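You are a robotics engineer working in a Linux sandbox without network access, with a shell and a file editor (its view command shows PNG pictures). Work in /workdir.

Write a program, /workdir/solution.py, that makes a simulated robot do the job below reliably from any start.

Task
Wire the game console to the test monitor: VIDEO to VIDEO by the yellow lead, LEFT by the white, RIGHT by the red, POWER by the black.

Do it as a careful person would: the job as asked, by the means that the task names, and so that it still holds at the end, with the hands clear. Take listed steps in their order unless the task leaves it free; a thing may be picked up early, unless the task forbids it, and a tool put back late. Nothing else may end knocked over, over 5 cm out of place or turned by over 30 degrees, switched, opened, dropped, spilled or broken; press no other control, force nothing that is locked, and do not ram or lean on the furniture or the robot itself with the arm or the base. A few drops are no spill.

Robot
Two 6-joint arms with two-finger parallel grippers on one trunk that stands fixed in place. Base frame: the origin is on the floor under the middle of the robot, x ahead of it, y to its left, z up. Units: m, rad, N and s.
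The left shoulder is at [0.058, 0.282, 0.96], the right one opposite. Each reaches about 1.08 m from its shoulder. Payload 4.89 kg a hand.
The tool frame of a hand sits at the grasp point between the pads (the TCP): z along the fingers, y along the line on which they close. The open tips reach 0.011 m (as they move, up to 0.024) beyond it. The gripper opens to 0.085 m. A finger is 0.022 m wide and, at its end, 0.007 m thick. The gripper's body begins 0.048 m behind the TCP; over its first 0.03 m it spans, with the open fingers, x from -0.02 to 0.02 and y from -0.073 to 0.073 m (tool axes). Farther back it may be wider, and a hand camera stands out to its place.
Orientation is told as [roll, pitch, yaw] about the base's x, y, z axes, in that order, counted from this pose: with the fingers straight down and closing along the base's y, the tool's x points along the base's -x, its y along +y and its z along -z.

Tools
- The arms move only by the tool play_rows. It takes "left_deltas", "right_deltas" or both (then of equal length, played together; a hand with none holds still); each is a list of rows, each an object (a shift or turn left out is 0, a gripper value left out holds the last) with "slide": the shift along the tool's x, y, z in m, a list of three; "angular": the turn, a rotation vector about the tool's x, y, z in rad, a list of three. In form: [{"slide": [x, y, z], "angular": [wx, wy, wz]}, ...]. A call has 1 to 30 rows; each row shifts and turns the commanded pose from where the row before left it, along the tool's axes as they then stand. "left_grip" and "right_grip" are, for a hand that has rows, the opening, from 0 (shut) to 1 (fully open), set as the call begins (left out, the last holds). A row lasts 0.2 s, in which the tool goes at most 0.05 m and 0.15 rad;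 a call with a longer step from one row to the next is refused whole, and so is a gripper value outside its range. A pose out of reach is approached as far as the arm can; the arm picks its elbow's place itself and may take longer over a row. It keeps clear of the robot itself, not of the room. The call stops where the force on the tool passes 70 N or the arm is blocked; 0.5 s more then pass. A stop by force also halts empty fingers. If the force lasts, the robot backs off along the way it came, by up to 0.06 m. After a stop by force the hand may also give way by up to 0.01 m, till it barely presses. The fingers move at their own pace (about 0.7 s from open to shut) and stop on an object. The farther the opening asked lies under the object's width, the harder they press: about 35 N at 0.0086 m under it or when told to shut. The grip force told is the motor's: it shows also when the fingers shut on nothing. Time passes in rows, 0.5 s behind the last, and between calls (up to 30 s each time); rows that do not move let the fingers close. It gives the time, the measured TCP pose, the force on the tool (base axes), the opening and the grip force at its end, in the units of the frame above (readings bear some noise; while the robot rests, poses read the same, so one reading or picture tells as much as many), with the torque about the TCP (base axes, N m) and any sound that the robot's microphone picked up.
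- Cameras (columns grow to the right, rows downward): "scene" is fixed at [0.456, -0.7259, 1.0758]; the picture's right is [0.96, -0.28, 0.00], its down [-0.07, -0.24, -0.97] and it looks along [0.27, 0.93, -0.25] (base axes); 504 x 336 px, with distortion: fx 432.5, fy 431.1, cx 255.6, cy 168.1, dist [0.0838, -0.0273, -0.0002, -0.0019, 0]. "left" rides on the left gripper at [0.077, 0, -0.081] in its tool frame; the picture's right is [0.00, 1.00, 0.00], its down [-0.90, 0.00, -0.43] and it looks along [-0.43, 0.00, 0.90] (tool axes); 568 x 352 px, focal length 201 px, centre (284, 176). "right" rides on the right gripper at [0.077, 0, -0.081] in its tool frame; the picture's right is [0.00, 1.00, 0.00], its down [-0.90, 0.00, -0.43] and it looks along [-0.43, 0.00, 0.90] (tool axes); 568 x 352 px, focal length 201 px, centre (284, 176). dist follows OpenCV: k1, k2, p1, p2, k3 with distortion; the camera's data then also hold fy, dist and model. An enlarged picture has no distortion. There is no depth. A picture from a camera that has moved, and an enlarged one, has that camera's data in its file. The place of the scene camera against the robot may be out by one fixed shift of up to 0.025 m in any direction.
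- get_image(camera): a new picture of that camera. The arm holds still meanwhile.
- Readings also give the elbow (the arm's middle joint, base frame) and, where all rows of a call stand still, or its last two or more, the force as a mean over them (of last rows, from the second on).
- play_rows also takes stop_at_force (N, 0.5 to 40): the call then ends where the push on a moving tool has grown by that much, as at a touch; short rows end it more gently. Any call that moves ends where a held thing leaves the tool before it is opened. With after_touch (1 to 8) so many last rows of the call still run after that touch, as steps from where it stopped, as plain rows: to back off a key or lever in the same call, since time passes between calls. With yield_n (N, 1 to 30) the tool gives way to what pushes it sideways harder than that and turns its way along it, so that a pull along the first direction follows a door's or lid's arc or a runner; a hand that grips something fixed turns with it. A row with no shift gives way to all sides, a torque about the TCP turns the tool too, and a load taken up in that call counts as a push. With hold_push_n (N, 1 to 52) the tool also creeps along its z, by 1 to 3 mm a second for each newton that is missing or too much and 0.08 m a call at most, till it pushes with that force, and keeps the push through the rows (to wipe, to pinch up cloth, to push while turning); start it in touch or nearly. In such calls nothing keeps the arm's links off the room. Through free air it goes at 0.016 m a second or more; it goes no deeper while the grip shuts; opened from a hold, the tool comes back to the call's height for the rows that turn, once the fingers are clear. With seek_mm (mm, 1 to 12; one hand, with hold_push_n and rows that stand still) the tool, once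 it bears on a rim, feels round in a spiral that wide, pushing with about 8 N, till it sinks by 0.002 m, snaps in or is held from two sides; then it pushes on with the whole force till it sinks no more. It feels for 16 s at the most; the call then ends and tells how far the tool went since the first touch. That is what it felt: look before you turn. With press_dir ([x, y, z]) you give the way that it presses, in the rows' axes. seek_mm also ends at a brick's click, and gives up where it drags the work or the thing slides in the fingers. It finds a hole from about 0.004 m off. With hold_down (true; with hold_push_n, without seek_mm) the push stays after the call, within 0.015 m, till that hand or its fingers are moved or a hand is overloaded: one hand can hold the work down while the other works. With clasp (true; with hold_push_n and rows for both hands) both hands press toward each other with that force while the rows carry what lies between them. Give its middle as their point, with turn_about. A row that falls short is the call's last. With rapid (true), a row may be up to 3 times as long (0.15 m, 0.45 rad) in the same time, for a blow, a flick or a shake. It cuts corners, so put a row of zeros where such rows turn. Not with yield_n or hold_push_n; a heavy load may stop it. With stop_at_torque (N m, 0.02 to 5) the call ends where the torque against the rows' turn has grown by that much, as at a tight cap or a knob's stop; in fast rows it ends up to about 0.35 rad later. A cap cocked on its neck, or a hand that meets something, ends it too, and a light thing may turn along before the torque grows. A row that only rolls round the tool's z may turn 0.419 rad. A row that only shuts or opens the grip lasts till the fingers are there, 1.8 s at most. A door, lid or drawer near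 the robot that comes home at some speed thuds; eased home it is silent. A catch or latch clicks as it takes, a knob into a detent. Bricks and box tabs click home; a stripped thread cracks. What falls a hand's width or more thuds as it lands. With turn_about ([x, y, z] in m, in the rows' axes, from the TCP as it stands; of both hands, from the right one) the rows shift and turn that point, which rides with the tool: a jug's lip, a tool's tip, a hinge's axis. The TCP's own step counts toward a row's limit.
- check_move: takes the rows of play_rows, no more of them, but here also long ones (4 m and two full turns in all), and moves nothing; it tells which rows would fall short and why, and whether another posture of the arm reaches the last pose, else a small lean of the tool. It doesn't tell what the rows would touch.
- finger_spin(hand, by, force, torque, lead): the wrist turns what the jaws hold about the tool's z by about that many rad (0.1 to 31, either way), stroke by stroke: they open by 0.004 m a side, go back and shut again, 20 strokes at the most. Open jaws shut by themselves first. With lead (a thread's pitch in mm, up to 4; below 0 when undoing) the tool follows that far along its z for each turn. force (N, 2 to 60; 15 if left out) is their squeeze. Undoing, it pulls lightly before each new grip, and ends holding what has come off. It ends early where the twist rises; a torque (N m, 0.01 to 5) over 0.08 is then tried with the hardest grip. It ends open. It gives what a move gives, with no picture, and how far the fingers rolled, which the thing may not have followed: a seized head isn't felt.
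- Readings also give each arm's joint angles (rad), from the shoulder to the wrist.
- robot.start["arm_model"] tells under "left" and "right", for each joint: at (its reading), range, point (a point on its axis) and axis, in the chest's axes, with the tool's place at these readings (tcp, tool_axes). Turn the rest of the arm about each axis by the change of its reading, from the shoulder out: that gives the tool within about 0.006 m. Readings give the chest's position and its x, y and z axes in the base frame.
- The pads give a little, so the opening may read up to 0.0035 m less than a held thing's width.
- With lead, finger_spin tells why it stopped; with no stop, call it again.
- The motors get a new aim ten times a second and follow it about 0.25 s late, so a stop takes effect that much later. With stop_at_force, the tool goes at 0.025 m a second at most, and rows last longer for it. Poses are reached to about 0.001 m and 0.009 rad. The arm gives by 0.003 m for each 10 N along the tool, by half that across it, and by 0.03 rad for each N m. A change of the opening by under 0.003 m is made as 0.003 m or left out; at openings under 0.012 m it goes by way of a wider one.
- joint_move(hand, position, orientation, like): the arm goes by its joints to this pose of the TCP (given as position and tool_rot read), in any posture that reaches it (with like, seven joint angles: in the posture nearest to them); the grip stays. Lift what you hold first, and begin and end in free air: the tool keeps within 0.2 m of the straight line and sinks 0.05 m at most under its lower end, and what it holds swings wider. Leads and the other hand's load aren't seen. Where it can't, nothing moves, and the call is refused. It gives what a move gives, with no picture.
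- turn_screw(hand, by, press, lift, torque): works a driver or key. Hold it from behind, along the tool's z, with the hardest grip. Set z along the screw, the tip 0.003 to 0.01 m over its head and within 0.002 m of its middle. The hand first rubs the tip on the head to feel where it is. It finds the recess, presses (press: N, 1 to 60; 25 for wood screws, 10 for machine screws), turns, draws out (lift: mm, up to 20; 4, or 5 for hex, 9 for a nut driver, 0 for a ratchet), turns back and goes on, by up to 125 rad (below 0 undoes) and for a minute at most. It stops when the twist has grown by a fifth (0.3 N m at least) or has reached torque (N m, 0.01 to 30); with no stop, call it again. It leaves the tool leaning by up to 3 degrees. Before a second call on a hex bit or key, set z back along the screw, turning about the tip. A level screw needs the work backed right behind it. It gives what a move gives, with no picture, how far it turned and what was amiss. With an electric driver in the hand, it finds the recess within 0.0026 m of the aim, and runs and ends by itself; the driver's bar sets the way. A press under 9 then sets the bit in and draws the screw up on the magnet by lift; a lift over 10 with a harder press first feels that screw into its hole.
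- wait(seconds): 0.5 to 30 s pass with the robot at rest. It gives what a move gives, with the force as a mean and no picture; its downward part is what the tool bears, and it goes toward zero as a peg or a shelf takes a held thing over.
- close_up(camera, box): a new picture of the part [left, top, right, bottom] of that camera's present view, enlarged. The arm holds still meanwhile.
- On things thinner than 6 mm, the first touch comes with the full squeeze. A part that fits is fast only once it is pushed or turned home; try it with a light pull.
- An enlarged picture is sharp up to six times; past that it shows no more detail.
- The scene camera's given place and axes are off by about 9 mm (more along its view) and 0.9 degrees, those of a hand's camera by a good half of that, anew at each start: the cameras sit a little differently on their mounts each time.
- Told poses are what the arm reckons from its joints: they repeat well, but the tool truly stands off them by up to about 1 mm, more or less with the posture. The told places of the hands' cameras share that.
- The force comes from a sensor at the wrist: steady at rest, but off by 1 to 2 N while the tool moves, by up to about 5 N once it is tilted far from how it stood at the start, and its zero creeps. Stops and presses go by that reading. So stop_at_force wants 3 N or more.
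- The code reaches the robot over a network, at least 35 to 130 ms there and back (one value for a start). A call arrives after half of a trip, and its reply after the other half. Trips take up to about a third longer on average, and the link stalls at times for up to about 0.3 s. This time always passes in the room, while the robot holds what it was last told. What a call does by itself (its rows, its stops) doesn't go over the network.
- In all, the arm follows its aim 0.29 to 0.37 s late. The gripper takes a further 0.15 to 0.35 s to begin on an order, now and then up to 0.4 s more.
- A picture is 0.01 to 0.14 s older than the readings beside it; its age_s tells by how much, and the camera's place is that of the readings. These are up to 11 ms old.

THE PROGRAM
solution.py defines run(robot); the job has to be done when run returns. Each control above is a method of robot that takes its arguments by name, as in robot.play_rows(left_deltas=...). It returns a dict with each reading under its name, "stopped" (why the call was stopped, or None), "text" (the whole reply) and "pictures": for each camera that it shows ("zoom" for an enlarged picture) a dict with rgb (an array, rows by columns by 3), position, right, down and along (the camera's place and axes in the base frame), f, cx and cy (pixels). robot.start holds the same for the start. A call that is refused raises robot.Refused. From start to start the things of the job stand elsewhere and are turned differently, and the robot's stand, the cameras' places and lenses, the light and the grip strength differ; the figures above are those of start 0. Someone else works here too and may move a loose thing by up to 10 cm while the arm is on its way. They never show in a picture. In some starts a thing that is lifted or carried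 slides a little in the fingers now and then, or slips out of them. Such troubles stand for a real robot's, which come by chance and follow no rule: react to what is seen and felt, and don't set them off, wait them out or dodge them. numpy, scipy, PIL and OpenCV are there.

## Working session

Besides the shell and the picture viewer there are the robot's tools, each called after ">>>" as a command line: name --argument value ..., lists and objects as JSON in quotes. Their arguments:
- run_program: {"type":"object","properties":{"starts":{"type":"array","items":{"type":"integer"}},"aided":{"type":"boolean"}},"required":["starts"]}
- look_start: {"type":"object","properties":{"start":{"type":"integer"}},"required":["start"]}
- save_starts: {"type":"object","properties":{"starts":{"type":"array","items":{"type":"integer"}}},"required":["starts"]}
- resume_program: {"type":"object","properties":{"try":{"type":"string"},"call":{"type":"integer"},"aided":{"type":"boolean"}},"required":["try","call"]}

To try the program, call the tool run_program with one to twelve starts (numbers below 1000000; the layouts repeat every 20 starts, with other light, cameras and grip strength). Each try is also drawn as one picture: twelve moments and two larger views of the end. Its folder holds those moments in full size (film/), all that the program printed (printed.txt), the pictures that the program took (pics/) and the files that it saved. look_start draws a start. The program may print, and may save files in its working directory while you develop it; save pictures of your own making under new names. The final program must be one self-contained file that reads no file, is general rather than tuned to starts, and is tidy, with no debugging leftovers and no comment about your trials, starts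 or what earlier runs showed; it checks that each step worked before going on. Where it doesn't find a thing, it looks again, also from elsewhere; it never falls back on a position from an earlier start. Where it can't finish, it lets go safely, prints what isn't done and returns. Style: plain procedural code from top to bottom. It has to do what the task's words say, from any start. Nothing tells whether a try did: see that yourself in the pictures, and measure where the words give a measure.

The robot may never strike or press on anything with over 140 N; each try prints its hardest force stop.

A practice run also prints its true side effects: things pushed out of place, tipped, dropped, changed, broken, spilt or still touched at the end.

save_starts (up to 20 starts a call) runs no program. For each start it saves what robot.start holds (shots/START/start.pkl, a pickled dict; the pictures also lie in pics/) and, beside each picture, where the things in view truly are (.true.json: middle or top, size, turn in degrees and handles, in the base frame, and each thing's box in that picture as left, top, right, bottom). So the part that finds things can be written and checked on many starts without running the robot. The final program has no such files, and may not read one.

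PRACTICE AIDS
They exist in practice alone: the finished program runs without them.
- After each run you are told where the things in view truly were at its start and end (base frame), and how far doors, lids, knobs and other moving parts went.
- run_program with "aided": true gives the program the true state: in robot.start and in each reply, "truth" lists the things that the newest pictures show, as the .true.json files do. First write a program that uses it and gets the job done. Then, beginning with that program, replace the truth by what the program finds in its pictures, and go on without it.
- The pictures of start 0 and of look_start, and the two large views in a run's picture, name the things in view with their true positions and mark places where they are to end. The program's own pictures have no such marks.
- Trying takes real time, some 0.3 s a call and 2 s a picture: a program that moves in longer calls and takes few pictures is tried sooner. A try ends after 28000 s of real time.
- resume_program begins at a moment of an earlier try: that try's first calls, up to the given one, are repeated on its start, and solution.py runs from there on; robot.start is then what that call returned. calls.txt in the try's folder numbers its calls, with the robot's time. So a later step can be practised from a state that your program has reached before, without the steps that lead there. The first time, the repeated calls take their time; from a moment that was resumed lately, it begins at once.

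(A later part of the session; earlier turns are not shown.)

View /workdir/tmp/m.png

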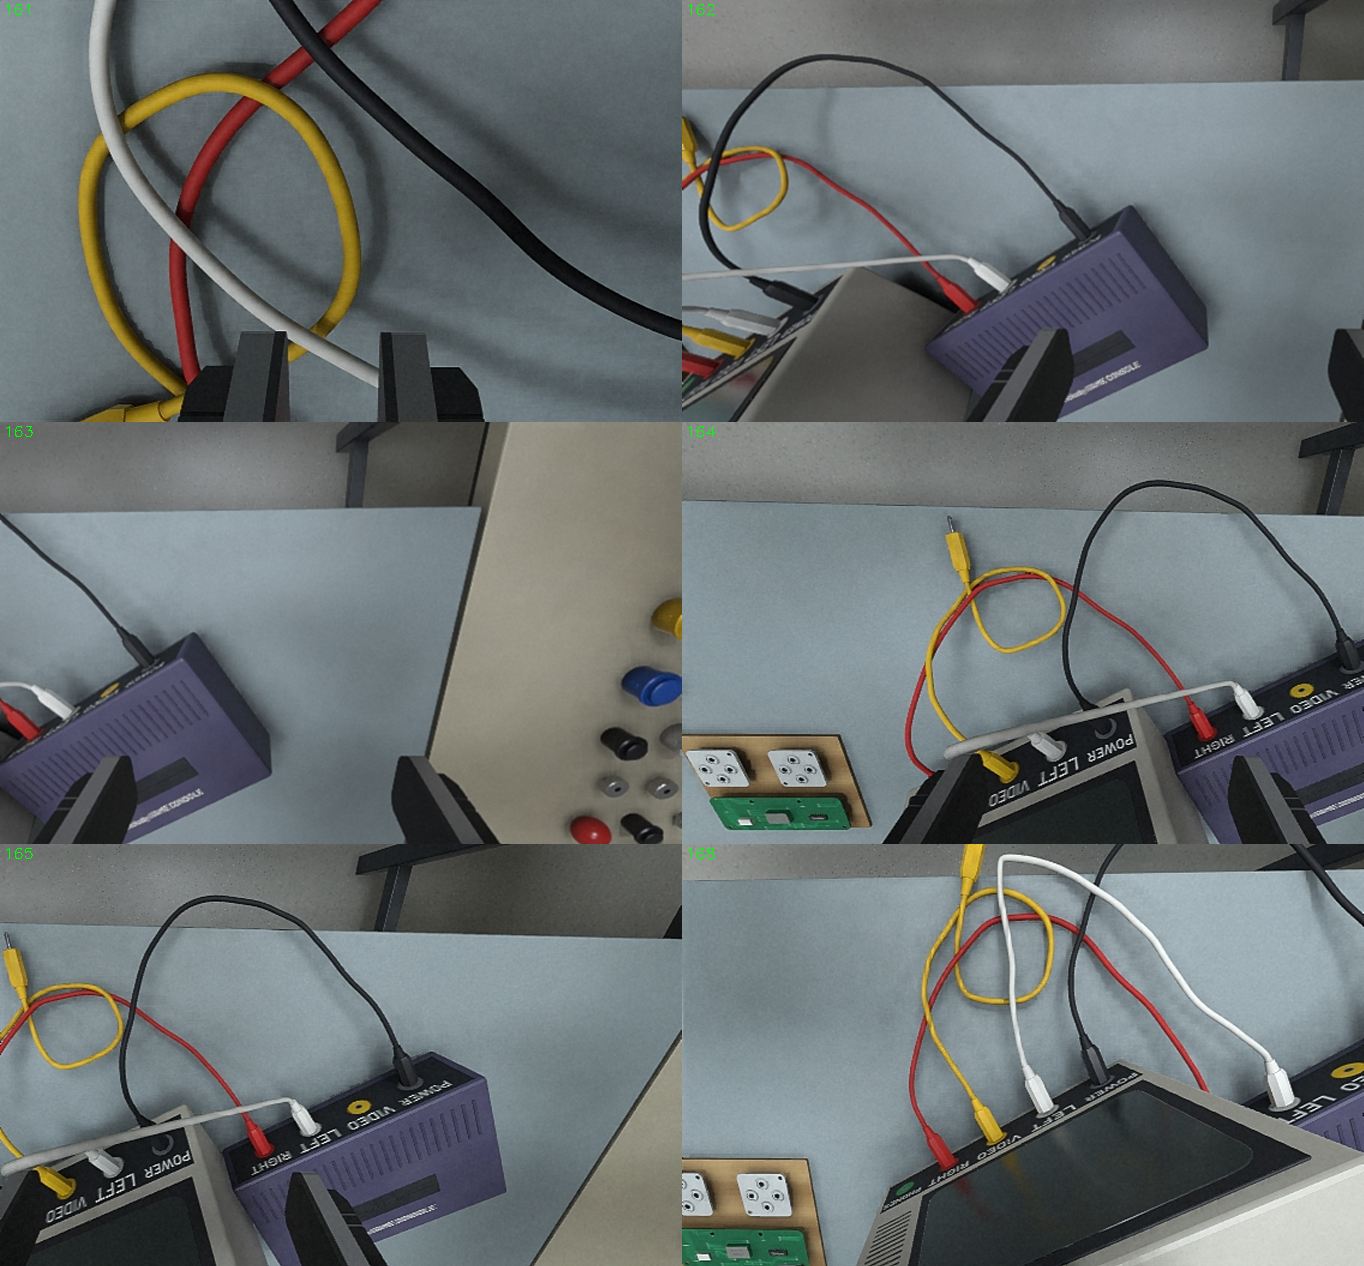

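```bash
cd /workdir && wc -l dev/* && cat dev/a_motion.py
```

```text
  217 dev/a_motion.py
  216 dev/b_devices.py
   61 dev/base.py
  315 dev/c_leads.py
  270 dev/d_plan.py
   25 dev/e1.py
   31 dev/e2.py
   60 dev/e3.py
   62 dev/e4.py
   11 dev/e5.py
  231 dev/e_job.py
   42 dev/z_dev.py
 1541 total
"""Wire the game console to the test monitor with the four leads."""
from itertools import combinations

import cv2
import numpy as np
from scipy import ndimage
from scipy.optimize import least_squares
from scipy.spatial.transform import Rotation

HANDS = ("left", "right")
SIDE = {"left": 1.0, "right": -1.0}
OTHER = {"left": "right", "right": "left"}
UP = np.array([0.0, 0.0, 1.0])

# The gripper. "Tip" is the point between the ends of the nearly shut fingers.
TIP = 0.0235
FULL_OPENING = 0.085
LEAN = 0.45
IMAGE_SIZE = np.array([568.0, 352.0])

# The devices: ring colours and their places along the panel, to the left as one faces it.
SOCKETS = {
    "console": {"black": 0.066, "yellow": 0.022, "white": -0.022, "red": -0.066},
    "monitor": {"black": 0.088, "white": 0.044, "yellow": 0.0, "red": -0.044, "green": -0.088},
}
DEVICE_SIZE = {"console": (0.13, 0.21, 0.064), "monitor": (0.13, 0.23, 0.215)}
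SOCKET_HEIGHT = 0.034
RING_RADIUS = 0.009
RING_TINTS = {"red": (1, -1, 0), "yellow": (0, 1, -1), "green": (-1, 1, 0), "white": (0, 0, 1), "black": (0, 0, 1)}

# What the program knows at present; filled from readings and pictures only.
readings = {}
world = {}
random = np.random.default_rng(0)


# ---------------------------------------------------------------- geometry

def unit(v):
    return v / np.maximum(np.linalg.norm(v, axis=-1, keepdims=True), 1e-9)


def heading(yaw):
    return np.array([np.cos(yaw), np.sin(yaw), 0.0])


def wrap(angle):
    return (angle + np.pi) % (2 * np.pi) - np.pi


def tool_axes(yaw=0.0, lean=LEAN, roll=0.0):
    """Tool axes with the fingers leaning forward along the heading `yaw`."""
    return Rotation.from_euler("xyz", [roll, -lean, yaw]).as_matrix() @ np.diag([-1.0, 1.0, -1.0])


# ---------------------------------------------------------------- moving

def note(reply):
    readings.update({k: v for k, v in reply.items() if k.startswith(HANDS)})
    if "heard:" in reply["text"]:
        world["sounds"] += " " + " ".join(s for s in reply["text"].splitlines() if "heard:" in s)
    return reply


def tip_pose(hand):
    roll, pitch, yaw = readings[hand + "_tool_rot"]
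    axes = tool_axes(yaw, -pitch, roll)
    return np.array(readings[hand + "_position"]) + TIP * axes[:, 2], axes


def force(hand):
    return np.array(readings[hand + "_contact_force"])


def rows_through(hand, poses, step):
    """Rows that take the tip from where it is through `poses`, in straight lines."""
    rows = []
    tip, axes = tip_pose(hand)
    for goal, goal_axes in poses:
        turn = Rotation.from_matrix(axes.T @ goal_axes).as_rotvec()
        count = max(1, int(np.ceil(max(np.linalg.norm(goal - tip) / step, np.linalg.norm(turn) / 0.14))))
        shift = (goal - tip) / count
        for _ in range(count):
            turned = axes @ Rotation.from_rotvec(turn / count).as_matrix()
            slide = axes.T @ (shift - TIP * (turned[:, 2] - axes[:, 2]))
            rows.append({"slide": slide.tolist(), "angular": (turn / count).tolist()})
            tip, axes = tip + shift, turned
    return rows


def play(robot, rows, openings=None, **options):
    """Play rows for one or both hands; return why the robot stopped early, or None."""
    length = max(len(r) for r in rows.values())
    for first in range(0, length, 30):
        arguments = dict(options)
        for hand, own in rows.items():
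            arguments[hand + "_deltas"] = (own + [{}] * (length - len(own)))[first:first + 30]
            if openings and hand in openings:
                arguments[hand + "_grip"] = min(1.0, openings[hand] / FULL_OPENING)
        stopped = note(robot.play_rows(**arguments))["stopped"]
        if stopped:
            return stopped
    return None


def move(robot, hand, poses, opening=None, step=0.045, settle=0, **options):
    rows = rows_through(hand, poses, step) + [{}] * settle
    return play(robot, {hand: rows}, None if opening is None else {hand: opening}, **options)


def move_both(robot, poses, openings=None, settle=0):
    rows = {hand: rows_through(hand, own, 0.045) + [{}] * settle for hand, own in poses.items()}
    return play(robot, rows, openings)


def set_opening(robot, hand, opening):
    play(robot, {hand: [{}] * 3}, {hand: opening})


def can_reach(hand, tip, axes):
    """Whether the arm takes this pose with some bend left in its elbow."""
    model = world["arms"][hand]
    low, high = np.array(model["range"]).T
    low[3] = max(low[3], 0.22)
    goal = tip - TIP * axes[:, 2] - world["chest"]
    angles = np.array(model["at"])
    for _ in range(40):
        turn, shift, lines = np.eye(3), np.zeros(3), []
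        changes = Rotation.from_rotvec(np.array(model["axis"]) * (angles - model["at"])[:, None]).as_matrix()
        for axis, point, change in zip(np.array(model["axis"]), np.array(model["point"]), changes):
            lines.append((turn @ axis, turn @ point + shift))
            shift, turn = shift + turn @ (point - change @ point), turn @ change
        tcp = turn @ model["tcp"] + shift
        twist = Rotation.from_matrix(axes @ np.array(model["tool_axes"]) @ turn.T).as_rotvec()
        error = np.concatenate([goal - tcp, twist])
        if np.abs(error).max() < 1e-3:
            return True
        directions, points = np.array(lines).transpose(1, 0, 2)
        jacobian = np.hstack([np.cross(directions, tcp - points), directions]).T
        change = jacobian.T @ np.linalg.solve(jacobian @ jacobian.T + 1e-3 * np.eye(6), error)
        angles = np.clip(angles + change * min(1.0, 0.4 / np.abs(change).max()), low, high)
    return False


# ---------------------------------------------------------------- cameras

def mounted(view, mount):
    """The view with its camera's told place corrected by the mount's shift and turn."""
    told = view["told_axes"]
    return dict(view, position=view["told_position"] + told @ mount[:3],
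                axes=told @ Rotation.from_rotvec(mount[3:]).as_matrix())


def take_view(robot, hand, centre=None, zoom=1.0):
    """A picture of the hand's camera, enlarged about the pixel `centre` if `zoom` is over 1."""
    if zoom > 1:
        half = IMAGE_SIZE / zoom / 2
        centre = np.clip(centre, half, IMAGE_SIZE - half)
        reply = robot.close_up(camera=hand, box=np.concatenate([centre - half, centre + half]).tolist())
        picture = note(reply)["pictures"]["zoom"]
    else:
        picture = note(robot.get_image(camera=hand))["pictures"][hand]
    view = {"hand": hand, "rgb": np.asarray(picture["rgb"], np.float32), "f": picture["f"],
            "centre": np.array([picture["cx"], picture["cy"]]) - 0.5,
            "told_position": np.array(picture["position"]),
            "told_axes": np.stack([picture[k] for k in ("right", "down", "along")], 1),
            "tool": tip_pose(hand), "opening": readings[hand + "_opening"]}
    return mounted(view, world["mounts"][hand])


def look_at(robot, hand, point, zoom):
    """An enlarged picture with `point` in its middle."""
    tip, axes = tip_pose(hand)
    camera = world["cameras"][hand]
    place = mounted({"told_position": tip + axes @ camera["position"], "told_axes": axes @ camera["axes"],
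                     "f": camera["f"], "centre": IMAGE_SIZE / 2}, world["mounts"][hand])
    return take_view(robot, hand, project(place, point), zoom)


def project(view, points):
    local = (points - view["position"]) @ view["axes"]
    return view["centre"] + view["f"] * local[..., :2] / np.maximum(local[..., 2:], 1e-3)


def ray(view, pixel):
    return view["axes"] @ np.append((pixel - view["centre"]) / view["f"], 1.0)


def on_level(view, pixel, z):
    direction = ray(view, pixel)
    return view["position"] + direction * (z - view["position"][2]) / direction[2]


def sample(view, image, points, outside=0.0):
    """Values of `image`, which belongs to the view, where these points of the room show."""
    pixels = project(view, points).astype(np.float32)
    flat = pixels.reshape(-1, pixels.shape[-2], 2)
    values = cv2.remap(image, flat[..., 0], flat[..., 1], cv2.INTER_LINEAR,
                       borderMode=cv2.BORDER_CONSTANT, borderValue=(outside,) * 4)
    return values.reshape(pixels.shape[:-1] + image.shape[2:])


def begin(robot):
    """Start from the first readings alone."""
    readings.clear()
    world.clear()
    world.update(sounds="", arms=robot.start["arm_model"], chest=np.array(robot.start["chest position"]),
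                 mounts={hand: np.zeros(6) for hand in HANDS}, cameras={}, devices={})
    note(robot.start)
    for hand in HANDS:
        picture = robot.start["pictures"][hand]
        tip, axes = tip_pose(hand)
        world["cameras"][hand] = {
            "f": picture["f"], "position": axes.T @ (np.array(picture["position"]) - tip),
            "axes": axes.T @ np.stack([picture[k] for k in ("right", "down", "along")], 1)}
```

```bash
cd /workdir && cat dev/c_leads.py
```

```text
# ---------------------------------------------------------------- the leads in pictures

COLOURS = ("yellow", "red", "black", "white")
PLUG_RADIUS = 0.006
NOSE = 0.014
TAIL = -0.022
PIN = {"yellow": (0.015, 0.0016), "red": (0.015, 0.0016), "white": (0.015, 0.0016), "black": (0.010, 0.00275)}
CORD_LENGTH = 0.38
CORD_RADIUS = 0.002
CORD_STEP = 0.005
CELL = 0.002
LEVELS = np.arange(0.002, 0.048, 0.003)


def box_corners(x, y, z):
    return np.array([[a, b, c] for a in x for b in y for c in z])


def gripper_boxes(opening):
    """Corners of boxes that hold the gripper, in tool axes from the tip."""
    end = -0.0125 * (opening / FULL_OPENING) ** 2.5
    inner = opening / 2
    boxes = [box_corners((-0.02, 0.02), (-0.04, 0.04), (-0.13, -0.075)),
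             box_corners((-0.056, 0.04), (-0.04, 0.04), (-0.2, -0.108)),
             box_corners((0.04, 0.1), (-0.025, 0.025), (-0.145, -0.108))]
    for side in (-1, 1):
        finger = box_corners((-0.011, 0.011), (side * inner, side * (inner + 0.0135)), (end - 0.04, end))
        knuckle = box_corners((-0.016, 0.016), (side * inner, side * (inner + 0.028)), (end - 0.037,))
        joint = box_corners((-0.02, 0.02), (0.0, side * (0.064 + 0.1 * opening)), (-0.085, -0.1))
        boxes += [finger, np.vstack([knuckle, joint])]
    return boxes


def filled(corners):
    """Points spread through the solid with these corners."""
    share = np.linspace(0, 1, 9)[:, None, None, None]
    return np.unique((share * corners[:, None] + (1 - share) * corners).reshape(-1, 3).round(4), axis=0)


def device_box(device):
    depth, width, height = DEVICE_SIZE[device]
    place = world["devices"][device]
    corners = box_corners((0, depth), (-width / 2, width / 2), (-SOCKET_HEIGHT, height - SOCKET_HEIGHT))
    return place[:3] + Rotation.from_euler("z", place[3]).apply(corners)


def hidden_pixels(view, margin):
    """Where the picture shows the camera's own fingers or a device."""
    mask = np.zeros(view["rgb"].shape[:2], np.uint8)
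    tip, axes = view["tool"]
    boxes = gripper_boxes(view["opening"])
    solids = [tip + box @ axes.T for box in boxes[:1] + boxes[3:]] + [device_box(d) for d in world["devices"]]
    for points in map(filled, solids):
        ahead = points[(points - view["position"]) @ view["axes"][:, 2] > 0.02]
        if len(ahead):
            cv2.fillConvexPoly(mask, cv2.convexHull(project(view, ahead).astype(np.int32)), 1)
    size = 2 * int(margin * view["f"]) + 1
    return cv2.dilate(mask, np.ones((size, size), np.uint8)) > 0


def add_colour_maps(view, margin=0.008):
    """Give the view, for each pixel, how much it looks like each lead (0 to 1) and whether it is of use."""
    rgb = cv2.GaussianBlur(view["rgb"], (0, 0), 0.7) + 5.0
    view["seen"] = (~hidden_pixels(view, margin)).astype(np.float32)
    shrink = min(1.0, 110.0 / view["f"])
    small = cv2.resize(view["rgb"], None, fx=shrink, fy=shrink, interpolation=cv2.INTER_AREA).astype(np.uint8)
    hidden = cv2.resize(view["seen"], small.shape[1::-1], interpolation=cv2.INTER_AREA) < 0.9
    if not hidden.all():
        small[hidden] = np.median(small[~hidden], axis=0)
    ground = cv2.medianBlur(small, 21).astype(np.float32) + 5.0
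    r, g, b = cv2.split(rgb)
    top, low = cv2.max(cv2.max(r, g), b), cv2.min(cv2.min(r, g), b)
    yellow = (np.minimum(r, g) - b) / top
    red = (r - np.maximum(g, b)) / top - 0.6 * np.maximum(yellow, 0)
    black = 1 - top / cv2.resize(ground.max(2), top.shape[::-1])
    white = np.log(low / cv2.resize(ground.min(2), top.shape[::-1]))
    scores = [(yellow - 0.22) / 0.22, (red - 0.2) / 0.25, (black - 0.35) / 0.25, (white - 0.03) / 0.12]
    maps = np.clip(np.dstack(scores), 0, 1)
    maps[..., 2] *= 1 - np.clip(2 * np.maximum(maps[..., 0], maps[..., 1]), 0, 1)
    view["maps"] = (maps * view["seen"][..., None]).astype(np.float32)
    view.update(zip(COLOURS, cv2.split(view["maps"])))
    return view


def bench_middle():
    """The point of the bench at the foot of the panels, midway between the devices."""
    middle = np.mean([place[:3] for place in world["devices"].values()], axis=0)
    return np.array([middle[0], middle[1], world["table"]])


def build_chart(views):
    """A chart from above: for each lead, how well the views agree on it in each cell, and at what height."""
    origin = bench_middle() + [-0.40, -0.45, 0.0]
    shape = (205, 470)
    layers = []
    for height in LEVELS:
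        total, weight = np.zeros((*shape, 4), np.float32), np.full(shape, 0.15, np.float32)
        for view in views:
            lens = np.array([[view["f"], 0, view["centre"][0]], [0, view["f"], view["centre"][1]], [0, 0, 1]])
            plane = np.column_stack([[0, CELL, 0], [CELL, 0, 0], origin + height * UP - view["position"]])
            warp = dict(M=lens @ view["axes"].T @ plane, dsize=shape[::-1], flags=cv2.INTER_LINEAR | cv2.WARP_INVERSE_MAP)
            total += cv2.warpPerspective(view["maps"], **warp)
            weight += cv2.warpPerspective(view["seen"], **warp)
        layers.append(total / np.maximum(weight, 2.0)[..., None])
    agreement = np.array(layers)
    best = agreement.max(0)
    heights = np.zeros_like(best)
    marked = best > 0.2
    near_best = np.maximum(agreement[:, marked] - 0.85 * best[marked], 0)
    heights[marked] = LEVELS @ near_best / near_best.sum(0)
    return {"origin": origin, "strength": best, "height": heights}


def chart_values(chart, layer, colour, points):
    cells = (points[..., :2] - chart["origin"][:2]) / CELL
    return ndimage.map_coordinates(chart[layer][..., COLOURS.index(colour)], np.moveaxis(cells, -1, 0), order=1)


def plug_guesses(chart, colour, count):
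    """Poses (x, y, z, yaw, pitch) where the chart shows something shaped like a plug's body with a cord behind it."""
    index = COLOURS.index(colour)
    own = chart["strength"][..., index]
    others = np.delete(chart["strength"], index, 2).max(2)
    evidence = np.clip(np.clip((own - 0.35) / 0.4, 0, 1) + 0.4 * np.clip((others - 0.6) / 0.3, 0, 1), 0, 1)
    x, y = np.mgrid[-18:19, -18:19] * CELL
    yaws = np.linspace(-np.pi, np.pi, 32, endpoint=False)
    kernels = []
    for yaw in yaws:
        along, across = x * np.cos(yaw) + y * np.sin(yaw), np.abs(y * np.cos(yaw) - x * np.sin(yaw))
        parts = [(1.0, (np.abs(along) < 0.012) & (across > 0.002) & (across < 0.0055)),
                 (0.3, (along < -0.015) & (along > -0.03) & (across < 0.0021)),
                 (-0.4, (along > 0.018) & (along < 0.034) & (across < 0.005)),
                 (-0.4, (along > -0.012) & (along < 0.02) & (across > 0.009) & (across < 0.013)),
                 (-0.2, (along < -0.02) & (along > -0.03) & (across > 0.0045) & (across < 0.009))]
        kernels.append(sum(weight * part / part.sum() for weight, part in parts).ravel())
    cells = np.argwhere(cv2.blur(own, (3, 3)) > 0.5)
    patches = np.lib.stride_tricks.sliding_window_view(np.pad(evidence, 18), x.shape)[cells[:, 0], cells[:, 1]]
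    scores = patches.reshape(len(cells), x.size) @ np.array(kernels, np.float32).T
    best, guesses = scores.max(1), []
    while len(guesses) < count and best.max(initial=0) > 0.45:
        k = best.argmax()
        point = chart["origin"] + np.append(cells[k], 0) * CELL
        point[2] += max(PLUG_RADIUS, chart["height"][(*cells[k], index)])
        guesses.append(np.append(point, [yaws[scores[k].argmax()], 0.0]))
        best[np.linalg.norm(cells - cells[k], axis=1) < 5] = 0
    return guesses


def plug_axis(pose):
    yaw, pitch = pose[..., 3], pose[..., 4]
    return np.stack([np.cos(yaw) * np.cos(pitch), np.sin(yaw) * np.cos(pitch), np.sin(pitch)], -1)


def plug_outline(view, poses):
    """Points on the outlines that plugs at these poses show to the view, with the way out of the outline."""
    centre, axis = poses[:, None, :3], plug_axis(poses)[:, None]
    sight = unit(centre - view["position"])
    side = unit(np.cross(axis, sight))
    forward = np.cross(sight, side)
    far = np.cross(side, axis)
    far = far * np.sign(np.sum(far * forward, -1, keepdims=True))
    flank = np.array([(-0.009, 0.0062), (-0.005, 0.0062), (0.0, 0.0062), (0.005, 0.0062), (0.009, 0.0062),
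                      (0.013, 0.0062), (-0.0175, 0.0036), (-0.02, 0.003), (-0.025, 0.002)])
    arc = np.array([-1.0, -0.6, -0.2, 0.2, 0.6, 1.0])[:, None]
    shoulder = np.array([-1.15, 1.15])[:, None]
    points = [centre + flank[:, :1] * axis + sign * flank[:, 1:] * side for sign in (-1, 1)]
    outward = [np.broadcast_to(sign * side, points[0].shape) for sign in (-1, 1)]
    points += [centre + NOSE * axis + 0.0062 * (np.sin(arc) * side + np.cos(arc) * far),
               centre - 0.0125 * axis + 0.0054 * (np.sin(shoulder) * side - np.cos(shoulder) * far)]
    outward += [unit(0.7 * np.sin(arc) * side + np.cos(arc) * forward), unit(np.sign(shoulder) * side - 0.7 * forward)]
    return np.concatenate(points, 1), np.concatenate(outward, 1)


def plug_scores(views, colour, poses, gap):
    """How well the colour ends just on the outline of a plug at each pose: 1 for a perfect match."""
    total, weight = np.zeros(len(poses)), np.zeros(len(poses))
    for view in views:
        own = view[colour]
        points, outward = plug_outline(view, poses)
        seen = sample(view, view["seen"], points)
        step = sum(sample(view, own, points - k * gap * outward) - sample(view, own, points + k * gap * outward)
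                   for k in (0.7, 1.5)) / 2
        total += (step * seen).sum(1)
        weight += seen.sum(1)
    return total / np.maximum(weight, 0.7 * points.shape[1] * min(2, len(views)))


def best_fit(score, start, spread, rounds=9, count=120):
    """Maximise score(candidates, coarseness) by sampling ever closer round the best candidates."""
    mean, shape = np.array(start, float), np.diag(np.square(spread))
    for k in range(rounds):
        candidates = random.multivariate_normal(mean, shape, count, method="eigh")
        candidates[0] = mean
        best = candidates[np.argsort(-score(candidates, 1 - k / (rounds - 1)))[:count // 8]]
        shape = 0.35 * shape + 0.65 * (best - mean).T @ (best - mean) / len(best)
        mean = best.mean(0)
    return mean, score(mean[None], 0.3)[0]


def fit_plug(views, colour, guess, spread):
    """The best pose near the guess for a plug on or over the bench, and its score."""
    def score(poses, coarse):
        sunk = world["table"] + PLUG_RADIUS - 0.001 - poses[:, 2] + NOSE * np.abs(np.sin(poses[:, 4]))
        return plug_scores(views, colour, poses, 0.0008 + 0.0014 * coarse) - 50 * np.maximum(sunk, 0)

    near = [v for v in views if sample(v, v["seen"], guess[None, None, :3])[0, 0] > 0.5]
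    return best_fit(score, guess, spread) if near and (views := near) else (guess, 0.0)


def trace_cord(chart, colour, start, end, length=CORD_LENGTH):
    """Points along the cord from the plug at pose `start` to the one at `end` (or None), and their mean strength."""
    step, width = CORD_STEP, 400
    count = int(round(length / step))
    places = (start[:3] + TAIL * plug_axis(start))[None, :2]
    yaws, costs, history = np.array([start[3] + np.pi]), np.zeros(1), []
    goal = None if end is None else (end[:3] + TAIL * plug_axis(end))[:2]
    turns = np.array([-0.6, -0.36, -0.2, -0.08, 0.0, 0.08, 0.2, 0.36, 0.6])
    finish = (np.inf, 0, 0)
    for k in range(count + 4):
        parents = np.repeat(np.arange(len(yaws)), len(turns))
        turn = np.tile(turns, len(yaws))
        yaws = yaws[parents] + turn
        places = places[parents] + step * np.column_stack([np.cos(yaws), np.sin(yaws)])
        strength = chart_values(chart, "strength", colour, places)
        costs = costs[parents] + (1 - np.minimum(strength / 0.85, 1)) + 3 * turn ** 2
        miss = np.zeros(len(costs)) if goal is None else np.linalg.norm(places - goal, axis=1)
        order = np.argsort(costs + 150 * np.maximum(miss - (count + 3 - k) * step, 0))
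        keys = np.round(np.column_stack([places[order] / 0.003, wrap(yaws[order]) / 0.25])) @ [1e6, 1e3, 1]
        kept = order[np.sort(np.unique(keys, return_index=True)[1])[:width]]
        places, yaws, costs = places[kept], yaws[kept], costs[kept]
        history.append((places, parents[kept]))
        if k >= count - (1 if goal is None else 10):
            closing = costs + 400 * miss[kept] + (0 if goal is None else 2 * wrap(yaws - end[3]) ** 2)
            finish = min(finish, (closing.min(), k, int(closing.argmin())))
    path, index = [], finish[2]
    for places, parents in history[finish[1]::-1]:
        path.append(places[index])
        index = parents[index]
    path = np.array(path[::-1])
    heights = ndimage.median_filter(chart_values(chart, "height", colour, path), 7, mode="nearest")
    strength = chart_values(chart, "strength", colour, path)
    return np.column_stack([path, world["table"] + heights]), strength.mean()


def lie_apart(first, second):
    """Whether these are the poses of two plugs rather than two readings of one."""
    offset = (first - second)[:3]
    return np.hypot(offset @ heading(second[3]) / 0.024, offset @ heading(second[3] + np.pi / 2) / 0.009) > 1


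def find_lead(views, chart, colour, seated):
    """The lead's plugs by the device that they belong to and its cord from the monitor's end on, or None."""
    wanted, fits = 2 - len(seated), []
    for guess in plug_guesses(chart, colour, 10) if wanted else []:
        known = list(seated.values()) + [pose for pose, score in fits if score > 0.65]
        if len(known) < 2 and all(lie_apart(guess, pose) for pose in known) and trace_cord(chart, colour, guess, None, 0.07)[1] > 0.4:
            fits.append(fit_plug(views, colour, guess, [0.002, 0.002, 0.003, 0.15, 0.12]))
    options = []
    for option in combinations([fit for fit in fits if fit[1] > 0.25], wanted):
        plugs = sorted((pose for pose, _ in option), key=lambda pose: pose[1])
        lead = dict(zip([device for device in ("monitor", "console") if device not in seated], plugs), **seated)
        span = np.linalg.norm((lead["monitor"] - lead["console"])[:3])
        if lie_apart(lead["monitor"], lead["console"]) and span < CORD_LENGTH + 0.05:
            options.append(([score for _, score in option], lead))
    best = (1.0, None)
    for scores, lead in sorted(options, key=lambda option: -sum(option[0]))[:6]:
        lead["cord"], strength = trace_cord(chart, colour, lead["monitor"], lead["console"])
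        doubles_back = len(np.unique(np.round(lead["cord"][:, :2] / 0.01), axis=0)) < 32
        merit = strength + min(scores, default=1.0)
        if merit > best[0] and not doubles_back:
            best = (merit, lead)
    return best[1]


def held_edges():
    """Edges that a held plug shows to its hand's camera: pairs of (along, aside, upward) points."""
    def rim(along, apothem, corners):
        angles = np.pi / 8 + np.pi / 4 * np.array(corners)
        points = [(along, apothem * 1.082 * np.cos(a), apothem * 1.082 * np.sin(a)) for a in angles]
        return list(zip(points, points[1:]))

    edges = 2 * rim(NOSE, 0.006, range(4)) + rim(-0.0143, 0.0051, range(4)) + rim(-0.023, 0.003, range(4))
    edges += rim(TAIL, 0.0028, (4, 5)) + rim(TAIL, 0.0028, (6, 7))
    for side in (-1, 1):
        edges += [((-0.017, side * 0.0037, 0), (TAIL, side * 0.0026, 0)),
                  ((-0.006, side * 0.0025, 0.006), (0.012, side * 0.0025, 0.006))]
    return np.array(edges)


def plug_frame(lean):
    """The along, aside and upward directions, in tool axes, of a plug that is level when the tool leans so far."""
    c, s, zero = np.cos(lean), np.sin(lean), np.zeros_like(lean)
    return np.moveaxis(np.array([[-c, zero, s], [zero, zero + 1, zero], [-s, zero, -c]]), (0, 1), (-2, -1))


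def fit_held(view, guess, slack):
    """How the plug sits in the fingers (along, aside, upward from the tip, and pitch), and how well that fits."""
    logs = np.log(view["rgb"] + 20.0)
    slopes = [[sigma / 8 * cv2.Sobel(cv2.GaussianBlur(logs, (0, 0), sigma), -1, *way) for way in ((1, 0), (0, 1))]
              for sigma in (1.3, 3.0)]
    (tip, axes), edges, share = view["tool"], held_edges(), np.linspace(0.15, 0.85, 5)[:, None]

    def score(seats, coarse):
        local = (seats[:, :3] @ plug_frame(LEAN))[:, None, None] + edges @ plug_frame(LEAN - seats[:, 3])[:, None]
        ends = tip + local @ axes.T
        way = unit(np.diff(project(view, ends), axis=2)[:, :, 0])
        points = ends[:, :, :1] * (1 - share) + ends[:, :, 1:] * share
        dx, dy = (sample(view, slope, points).mean(2) for slope in slopes[coarse > 0.6])
        contrast = np.linalg.norm(dx * way[..., 1:] - dy * way[..., :1], axis=-1)
        return (contrast / (contrast + 0.05)).mean(1) - 0.01 * ((seats[:, 0] - guess[0]) / slack) ** 2

    fits = [best_fit(score, guess, np.array([slack / 2, 0.0005, 0.001, 0.04]) * k, 12, 300) for k in (1, 3)]
    return max(fits, key=lambda fit: fit[1])
```

```bash
cd /workdir && cat dev/d_plan.py
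```

```text
# ---------------------------------------------------------------- the survey

def seated_pose(colour, device):
    yaw = world["devices"][device][3]
    return np.append(socket_point(device, colour) - NOSE * heading(yaw), [yaw, 0.0])


def plug_tail(pose):
    return pose[:3] + TAIL * plug_axis(pose)


def survey_views(robot, variant):
    """Pictures of the bench from four places; `variant` picks other places."""
    middle, views = bench_middle(), []
    aside = (0.0, 0.04, -0.04)[variant % 3]
    for back, out, height, zoom in ((0.22, 0.15, 0.2, 1.5), (0.14, 0.27, 0.21, 1.6)):
        move_both(robot, {h: [(middle + [-back, SIDE[h] * out + aside, height], tool_axes(0, 0))] for h in HANDS},
                  {h: FULL_OPENING for h in HANDS}, settle=1)
        views += [look_at(robot, hand, middle + [-0.2, y, 0.0], zoom) for hand in HANDS for y in (-0.22, 0.22)]
    return views


def seat_doubt(views, colour, device):
    """How much better the pictures show the plug some way out of its socket than home; 1 if its ring shows free."""
    pose = seated_pose(colour, device)
    if sum(measure_ring(view, socket_point(device, colour), pose[3]) is not None for view in views) > 1:
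        return 1.0
    gaps = np.arange(-0.001, 0.0161, 0.001)
    scores = plug_scores(views, colour, pose - np.outer(gaps, np.append(heading(pose[3]), [0, 0])), 0.0012)
    return scores[gaps > 0.0065].max() - scores[gaps < 0.0045].max()


def survey(robot, variant):
    """The leads that show in new pictures, by their colours, and those pictures."""
    views = survey_views(robot, variant)
    for device in SOCKETS:
        follow_device(device, views)
    views = [add_colour_maps(view) for view in views]
    doubts = {socket: seat_doubt(views, *socket) for socket in world["home"]}
    print("      doubt", round(max(doubts.values(), default=0), 2), world["sounds"])
    limit = np.clip(max(doubts.values(), default=0), 0.0, 0.15) if "pop" in world["sounds"] else 0.15
    world.update(sounds="", home={socket for socket, doubt in doubts.items() if doubt < limit})
    chart = build_chart(views)
    leads = {}
    for colour in COLOURS:
        seated = {device: seated_pose(colour, device) for device in SOCKETS if (colour, device) in world["home"]}
        leads[colour] = find_lead(views, chart, colour, seated)
    return {colour: lead for colour, lead in leads.items() if lead}, views


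# ---------------------------------------------------------------- room for the fingers

FAR_END = {"monitor": "console", "console": "monitor"}
PLUG_OPENINGS = (0.022, 0.0175)
CORD_OPENING = 0.014


def cord_from(lead, device):
    return lead["cord"] if device == "monitor" else lead["cord"][::-1]


def plug_beads(pose):
    """The plug as a row of balls: x, y, z, radius."""
    along = np.arange(-0.02, 0.029, 0.004)
    radii = np.interp(along, [-0.022, -0.012, 0.012, 0.016], [0.003, PLUG_RADIUS, PLUG_RADIUS, 0.002])
    return np.column_stack([pose[:3] + along[:, None] * plug_axis(pose), radii])


def cord_beads(cord):
    return np.column_stack([cord, np.full(len(cord), CORD_RADIUS)])


def obstacles(leads, colour, device, skip):
    """All leads as balls, but for one plug and the first `skip` points of its cord."""
    beads = [plug_beads(leads[colour][FAR_END[device]]), cord_beads(cord_from(leads[colour], device)[skip:])]
    for lead in (lead for other, lead in leads.items() if other != colour):
        beads += [plug_beads(lead["monitor"]), plug_beads(lead["console"]), cord_beads(lead["cord"])]
    return np.vstack(beads)


def finger_room(tip, axes, opening, beads):
    """The least gap between these balls and the way of the fingers along their own axis to `tip`."""
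    x, y, z = ((beads[:, :3] - tip) @ axes).T
    gaps = np.column_stack([np.abs(x) - 0.011, np.abs(y) - opening / 2 - 0.0075 + 0.13 * np.minimum(z, 0), z - 0.004])
    return (np.linalg.norm(np.maximum(gaps, 0), axis=1) + np.minimum(gaps.max(1), 0) - beads[:, 3]).min()


WRIST_BOX = box_corners((-0.05, 0.05), (-0.055, 0.055), (-0.2, -0.3))
GRIPPER_POINTS = np.vstack([filled(box) for box in gripper_boxes(PLUG_OPENINGS[0]) + [WRIST_BOX]])


def clear_of_devices(tip, axes):
    """Whether the gripper at this pose touches neither a device nor a plug that sits in one."""
    points = tip + GRIPPER_POINTS @ axes.T
    for device, place in world["devices"].items():
        depth, width, height = DEVICE_SIZE[device]
        x, y, z = Rotation.from_euler("z", -place[3]).apply(points - place[:3]).T
        inside = (x > -0.004) & (x < depth) & (np.abs(y) < width / 2 + 0.004) & (z < height - SOCKET_HEIGHT + 0.004)
        for colour in (c for c, d in world["home"] if d == device):
            inside |= (x > -0.036) & (x < 0) & (np.abs(y - SOCKETS[device][colour]) < 0.009) & (z < 0.009)
        if inside.any():
            return False
    return True


def hand_for(poses):
    """The nearer of the hands that reach all these poses, or None."""
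    nearer = "left" if np.mean([tip[1] for tip, _ in poses]) > world["chest"][1] else "right"
    return next((h for h in (nearer, OTHER[nearer]) if all(can_reach(h, *pose) for pose in poses)), None)


def plug_grasp(pose, along=0.0):
    """Tip and tool axes that take the plug by its body, `along` ahead of its middle."""
    tip = pose[:3] + along * plug_axis(pose) - 0.0007 * UP
    lean = np.clip(LEAN + pose[4] + 0.4 * min(abs(pose[4]), 0.15), 0.0, 0.65)
    tip[2] = max(tip[2], world["table"] + 0.0006 + 0.011 * np.sin(lean))
    return tip, tool_axes(pose[3], lean)


def best_plug_grasp(pose, beads):
    """(room, along, opening) of the grasp of the plug's body that keeps clearest of these balls."""
    options = [(finger_room(*plug_grasp(pose, along), opening, beads), along, opening)
               for opening in PLUG_OPENINGS for along in (0.0, -0.003, 0.002, -0.006)]
    return max(options, key=lambda option: min(option[0], 0.003))


def fenced_in(leads, colour, device, point, margin=0.0):
    """Whether the point lies inside the bow of a wired lead that doesn't also span the plug's socket."""
    goal = socket_point(device, colour)[1]
    for other, lead in leads.items():
        wired = all((other, d) in world["home"] for d in SOCKETS)
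        if wired and not lead["monitor"][1] < goal < lead["console"][1]:
            bow = np.vstack([socket_point("monitor", other), lead["cord"], socket_point("console", other)])
            if cv2.pointPolygonTest(bow[:, :2].astype(np.float32), (float(point[0]), float(point[1])), True) > -margin:
                return True
    return False


def likely_cord(near, far):
    """About where a cord comes to lie between a seated plug and one at the pose `far`."""
    t = np.linspace(0, 1, 60)[:, None]
    for handle in np.arange(0.03, 0.26, 0.01):
        a, d = plug_tail(near), plug_tail(far)
        b, c = a - handle * heading(near[3]), d - handle * heading(far[3])
        curve = (1 - t) ** 3 * a + 3 * t * (1 - t) ** 2 * b + 3 * t ** 2 * (1 - t) * c + t ** 3 * d
        if np.linalg.norm(np.diff(curve, axis=0), axis=1).sum() > CORD_LENGTH:
            break
    curve[:, 2] = world["table"] + 0.015
    return curve


# ---------------------------------------------------------------- choosing the next step

STEP_COSTS = {"pulled": 0.1, "not pulled": 0.7, "moved": 0.0, "missed": 0.7}


def loose_ends(leads):
    return [(colour, device) for colour in leads for device in SOCKETS if (colour, device) not in world["home"]]


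def keeps_ends_uncrossed(leads, colour, device):
    """A plug that passed the other plug of its lead would wind a loop into the cord."""
    lead_by = socket_point(device, colour)[1] - leads[colour][FAR_END[device]][1]
    return lead_by > 0.03 if device == "console" else lead_by < -0.03


def drags_other_plug(leads, colour, device):
    far = leads[colour][FAR_END[device]]
    span = np.linalg.norm(plug_tail(seated_pose(colour, device)) - plug_tail(far))
    return (colour, FAR_END[device]) not in world["home"] and span > 0.29


def plugs_covered(leads, colour, device):
    """How many other loose plugs the cord would cover with this plug in its socket."""
    beads = cord_beads(likely_cord(seated_pose(colour, device), leads[colour][FAR_END[device]]))
    rooms = [best_plug_grasp(leads[c][d], beads)[0] for c, d in loose_ends(leads) if c != colour]
    return sum(np.clip(1 - room / 0.015, 0, 1) for room in rooms)


def is_free(leads, colour, device):
    """Whether the plug can be taken by its body as it lies."""
    pose = leads[colour][device]
    room, along, _ = best_plug_grasp(pose, obstacles(leads, colour, device, 8))
    grasp = plug_grasp(pose, along)
    return bool(room > 0 and abs(pose[4]) < 0.5 and abs(wrap(pose[3])) < 2.3 and clear_of_devices(*grasp)
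                and hand_for([grasp]))


def next_end(leads):
    """The loose plug to see to next: of the leads in the middle first, then of the outer ones."""
    def cost(end):
        colour, device = end
        return (10 * (colour in ("white", "yellow")) + 20 * (not keeps_ends_uncrossed(leads, *end))
                + 5 * (drags_other_plug(leads, *end) and keeps_ends_uncrossed(leads, colour, FAR_END[device]))
                + 1.5 * (not is_free(leads, *end)) + plugs_covered(leads, *end)
                + 0.3 * (colour == "yellow") + sum(STEP_COSTS[step] for step in world["steps"][end]))

    return min(loose_ends(leads), key=cost, default=None)


def resting_place(leads, colour, device, wanted):
    """The pose nearest to `wanted` where the plug can lie flat, clear of the other leads, and be taken again."""
    beads = obstacles(leads, colour, device, len(leads[colour]["cord"]))
    middle, far = bench_middle(), plug_tail(leads[colour][FAR_END[device]])
    places = []
    for x in middle[0] - np.arange(0.08, 0.231, 0.015):
        for y in wanted[1] + np.arange(-0.09, 0.091, 0.015):
            pose = np.array([x, y, world["table"] + PLUG_RADIUS, wanted[3], 0.0])
            under = np.linalg.norm(plug_beads(pose)[:, None, :2] - beads[:, :2], axis=2).min() - 0.008
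            room = min(under, finger_room(*plug_grasp(pose), PLUG_OPENINGS[0], beads))
            places.append((np.linalg.norm(pose[:2] - wanted[:2]) - 8 * min(room, 0.015)
                           + 5 * max(np.linalg.norm(plug_tail(pose) - far) - 0.27, 0)
                           + fenced_in(leads, colour, device, pose[:3], 0.02), pose))
    return min(places, key=lambda place: place[0])[1]


def cord_grasps(leads, colour, device):
    """The best few places to take the plug's cord from above: (cost, cord left beyond it, tip, axes)."""
    cord, grasps = cord_from(leads[colour], device), []
    for k in range(3, len(cord) - 15):
        forward = cord[k - 2] - cord[k + 2]
        yaw = np.arctan2(forward[1], forward[0])
        axes = tool_axes(yaw if abs(yaw) < 1.7 else wrap(yaw + np.pi), 0.0)
        tip = np.append(cord[k, :2], max(world["table"] + 0.0005, cord[k, 2] - 0.007))
        room = finger_room(tip, axes, CORD_OPENING, obstacles(leads, colour, device, k + 8))
        if room > -0.003 and clear_of_devices(tip, axes) and tip[0] > bench_middle()[0] - 0.275:
            change = random.uniform(0, 0.02 * len(world["steps"][colour, device]))
            grasps.append((0.002 * k + 25 * max(0.005 - room, 0) + change, k, tip, axes))
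    chosen = []
    for grasp in sorted(grasps, key=lambda grasp: grasp[0]):
        if len(chosen) < 5 and all(abs(grasp[1] - other[1]) > 3 for other in chosen):
            chosen.append(grasp)
    return [(cost, (len(cord) - k) * CORD_STEP, tip, axes) for cost, k, tip, axes in chosen]


def plan_pull(leads, colour, device):
    """(hand, grasp, end): where to take the cord and where to pull it, so that its plug comes to lie free."""
    lead, panel = leads[colour], bench_middle()[0]
    pose, far = lead[device], plug_tail(lead[FAR_END[device]])
    anchored = (colour, FAR_END[device]) in world["home"]
    around = obstacles(leads, colour, device, len(lead["cord"]))
    yaw = wrap(pose[3])
    plans = []
    for cost, rest, tip, axes in cord_grasps(leads, colour, device):
        widest = np.interp(CORD_LENGTH - rest, [0.06, 0.15], [1.2, 0.0])
        for turn in np.unique(np.clip([0.0, -0.5, 0.5, -yaw], -widest, widest)):
            spin = Rotation.from_euler("z", turn).as_matrix()
            for distance in np.arange(0.03, 0.131, 0.02):
                for way in np.arange(-np.pi, np.pi, np.pi / 8):
                    end = tip + distance * heading(way)
                    moved = np.append(end + spin @ (pose[:3] - tip), [yaw + turn, 0.0])
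                    moved[2] = world["table"] + PLUG_RADIUS
                    taut = np.linalg.norm(end - far) > max(0.8 * rest, np.linalg.norm(tip - far))
                    if not 0.06 < panel - moved[0] < 0.23 or panel - end[0] < 0.075 or anchored and taut:
                        continue
                    room = finger_room(*plug_grasp(moved), PLUG_OPENINGS[0], around)
                    path = min(finger_room(tip + share * (end - tip), axes, 0.004, around) for share in (0.25, 0.5, 0.75, 1))
                    slant = (1 + np.cos(way - yaw)) * (0.02 + 0.3 * (CORD_LENGTH - rest))
                    overhang = max(panel - lead["cord"][:, 0].min() + tip[0] - end[0] - 0.3, 0) * (not anchored)
                    total = (cost + distance + slant + 1.5 * overhang - 10 * min(room, 0.016) - 10 * min(path, 0.002)
                             + 0.04 * abs(turn) + 0.2 * max(abs(yaw + turn) - 0.9, 0)
                             + 0.06 * fenced_in(leads, colour, device, moved[:3], 0.015))
                    plans.append((total, (tip, axes), (end, spin @ axes)))
    for _, grasp, end in sorted(plans, key=lambda plan: plan[0])[:60]:
        hand = hand_for([grasp, end]) if clear_of_devices(*end) else None
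        if hand:
            return hand, grasp, end
    return None
```

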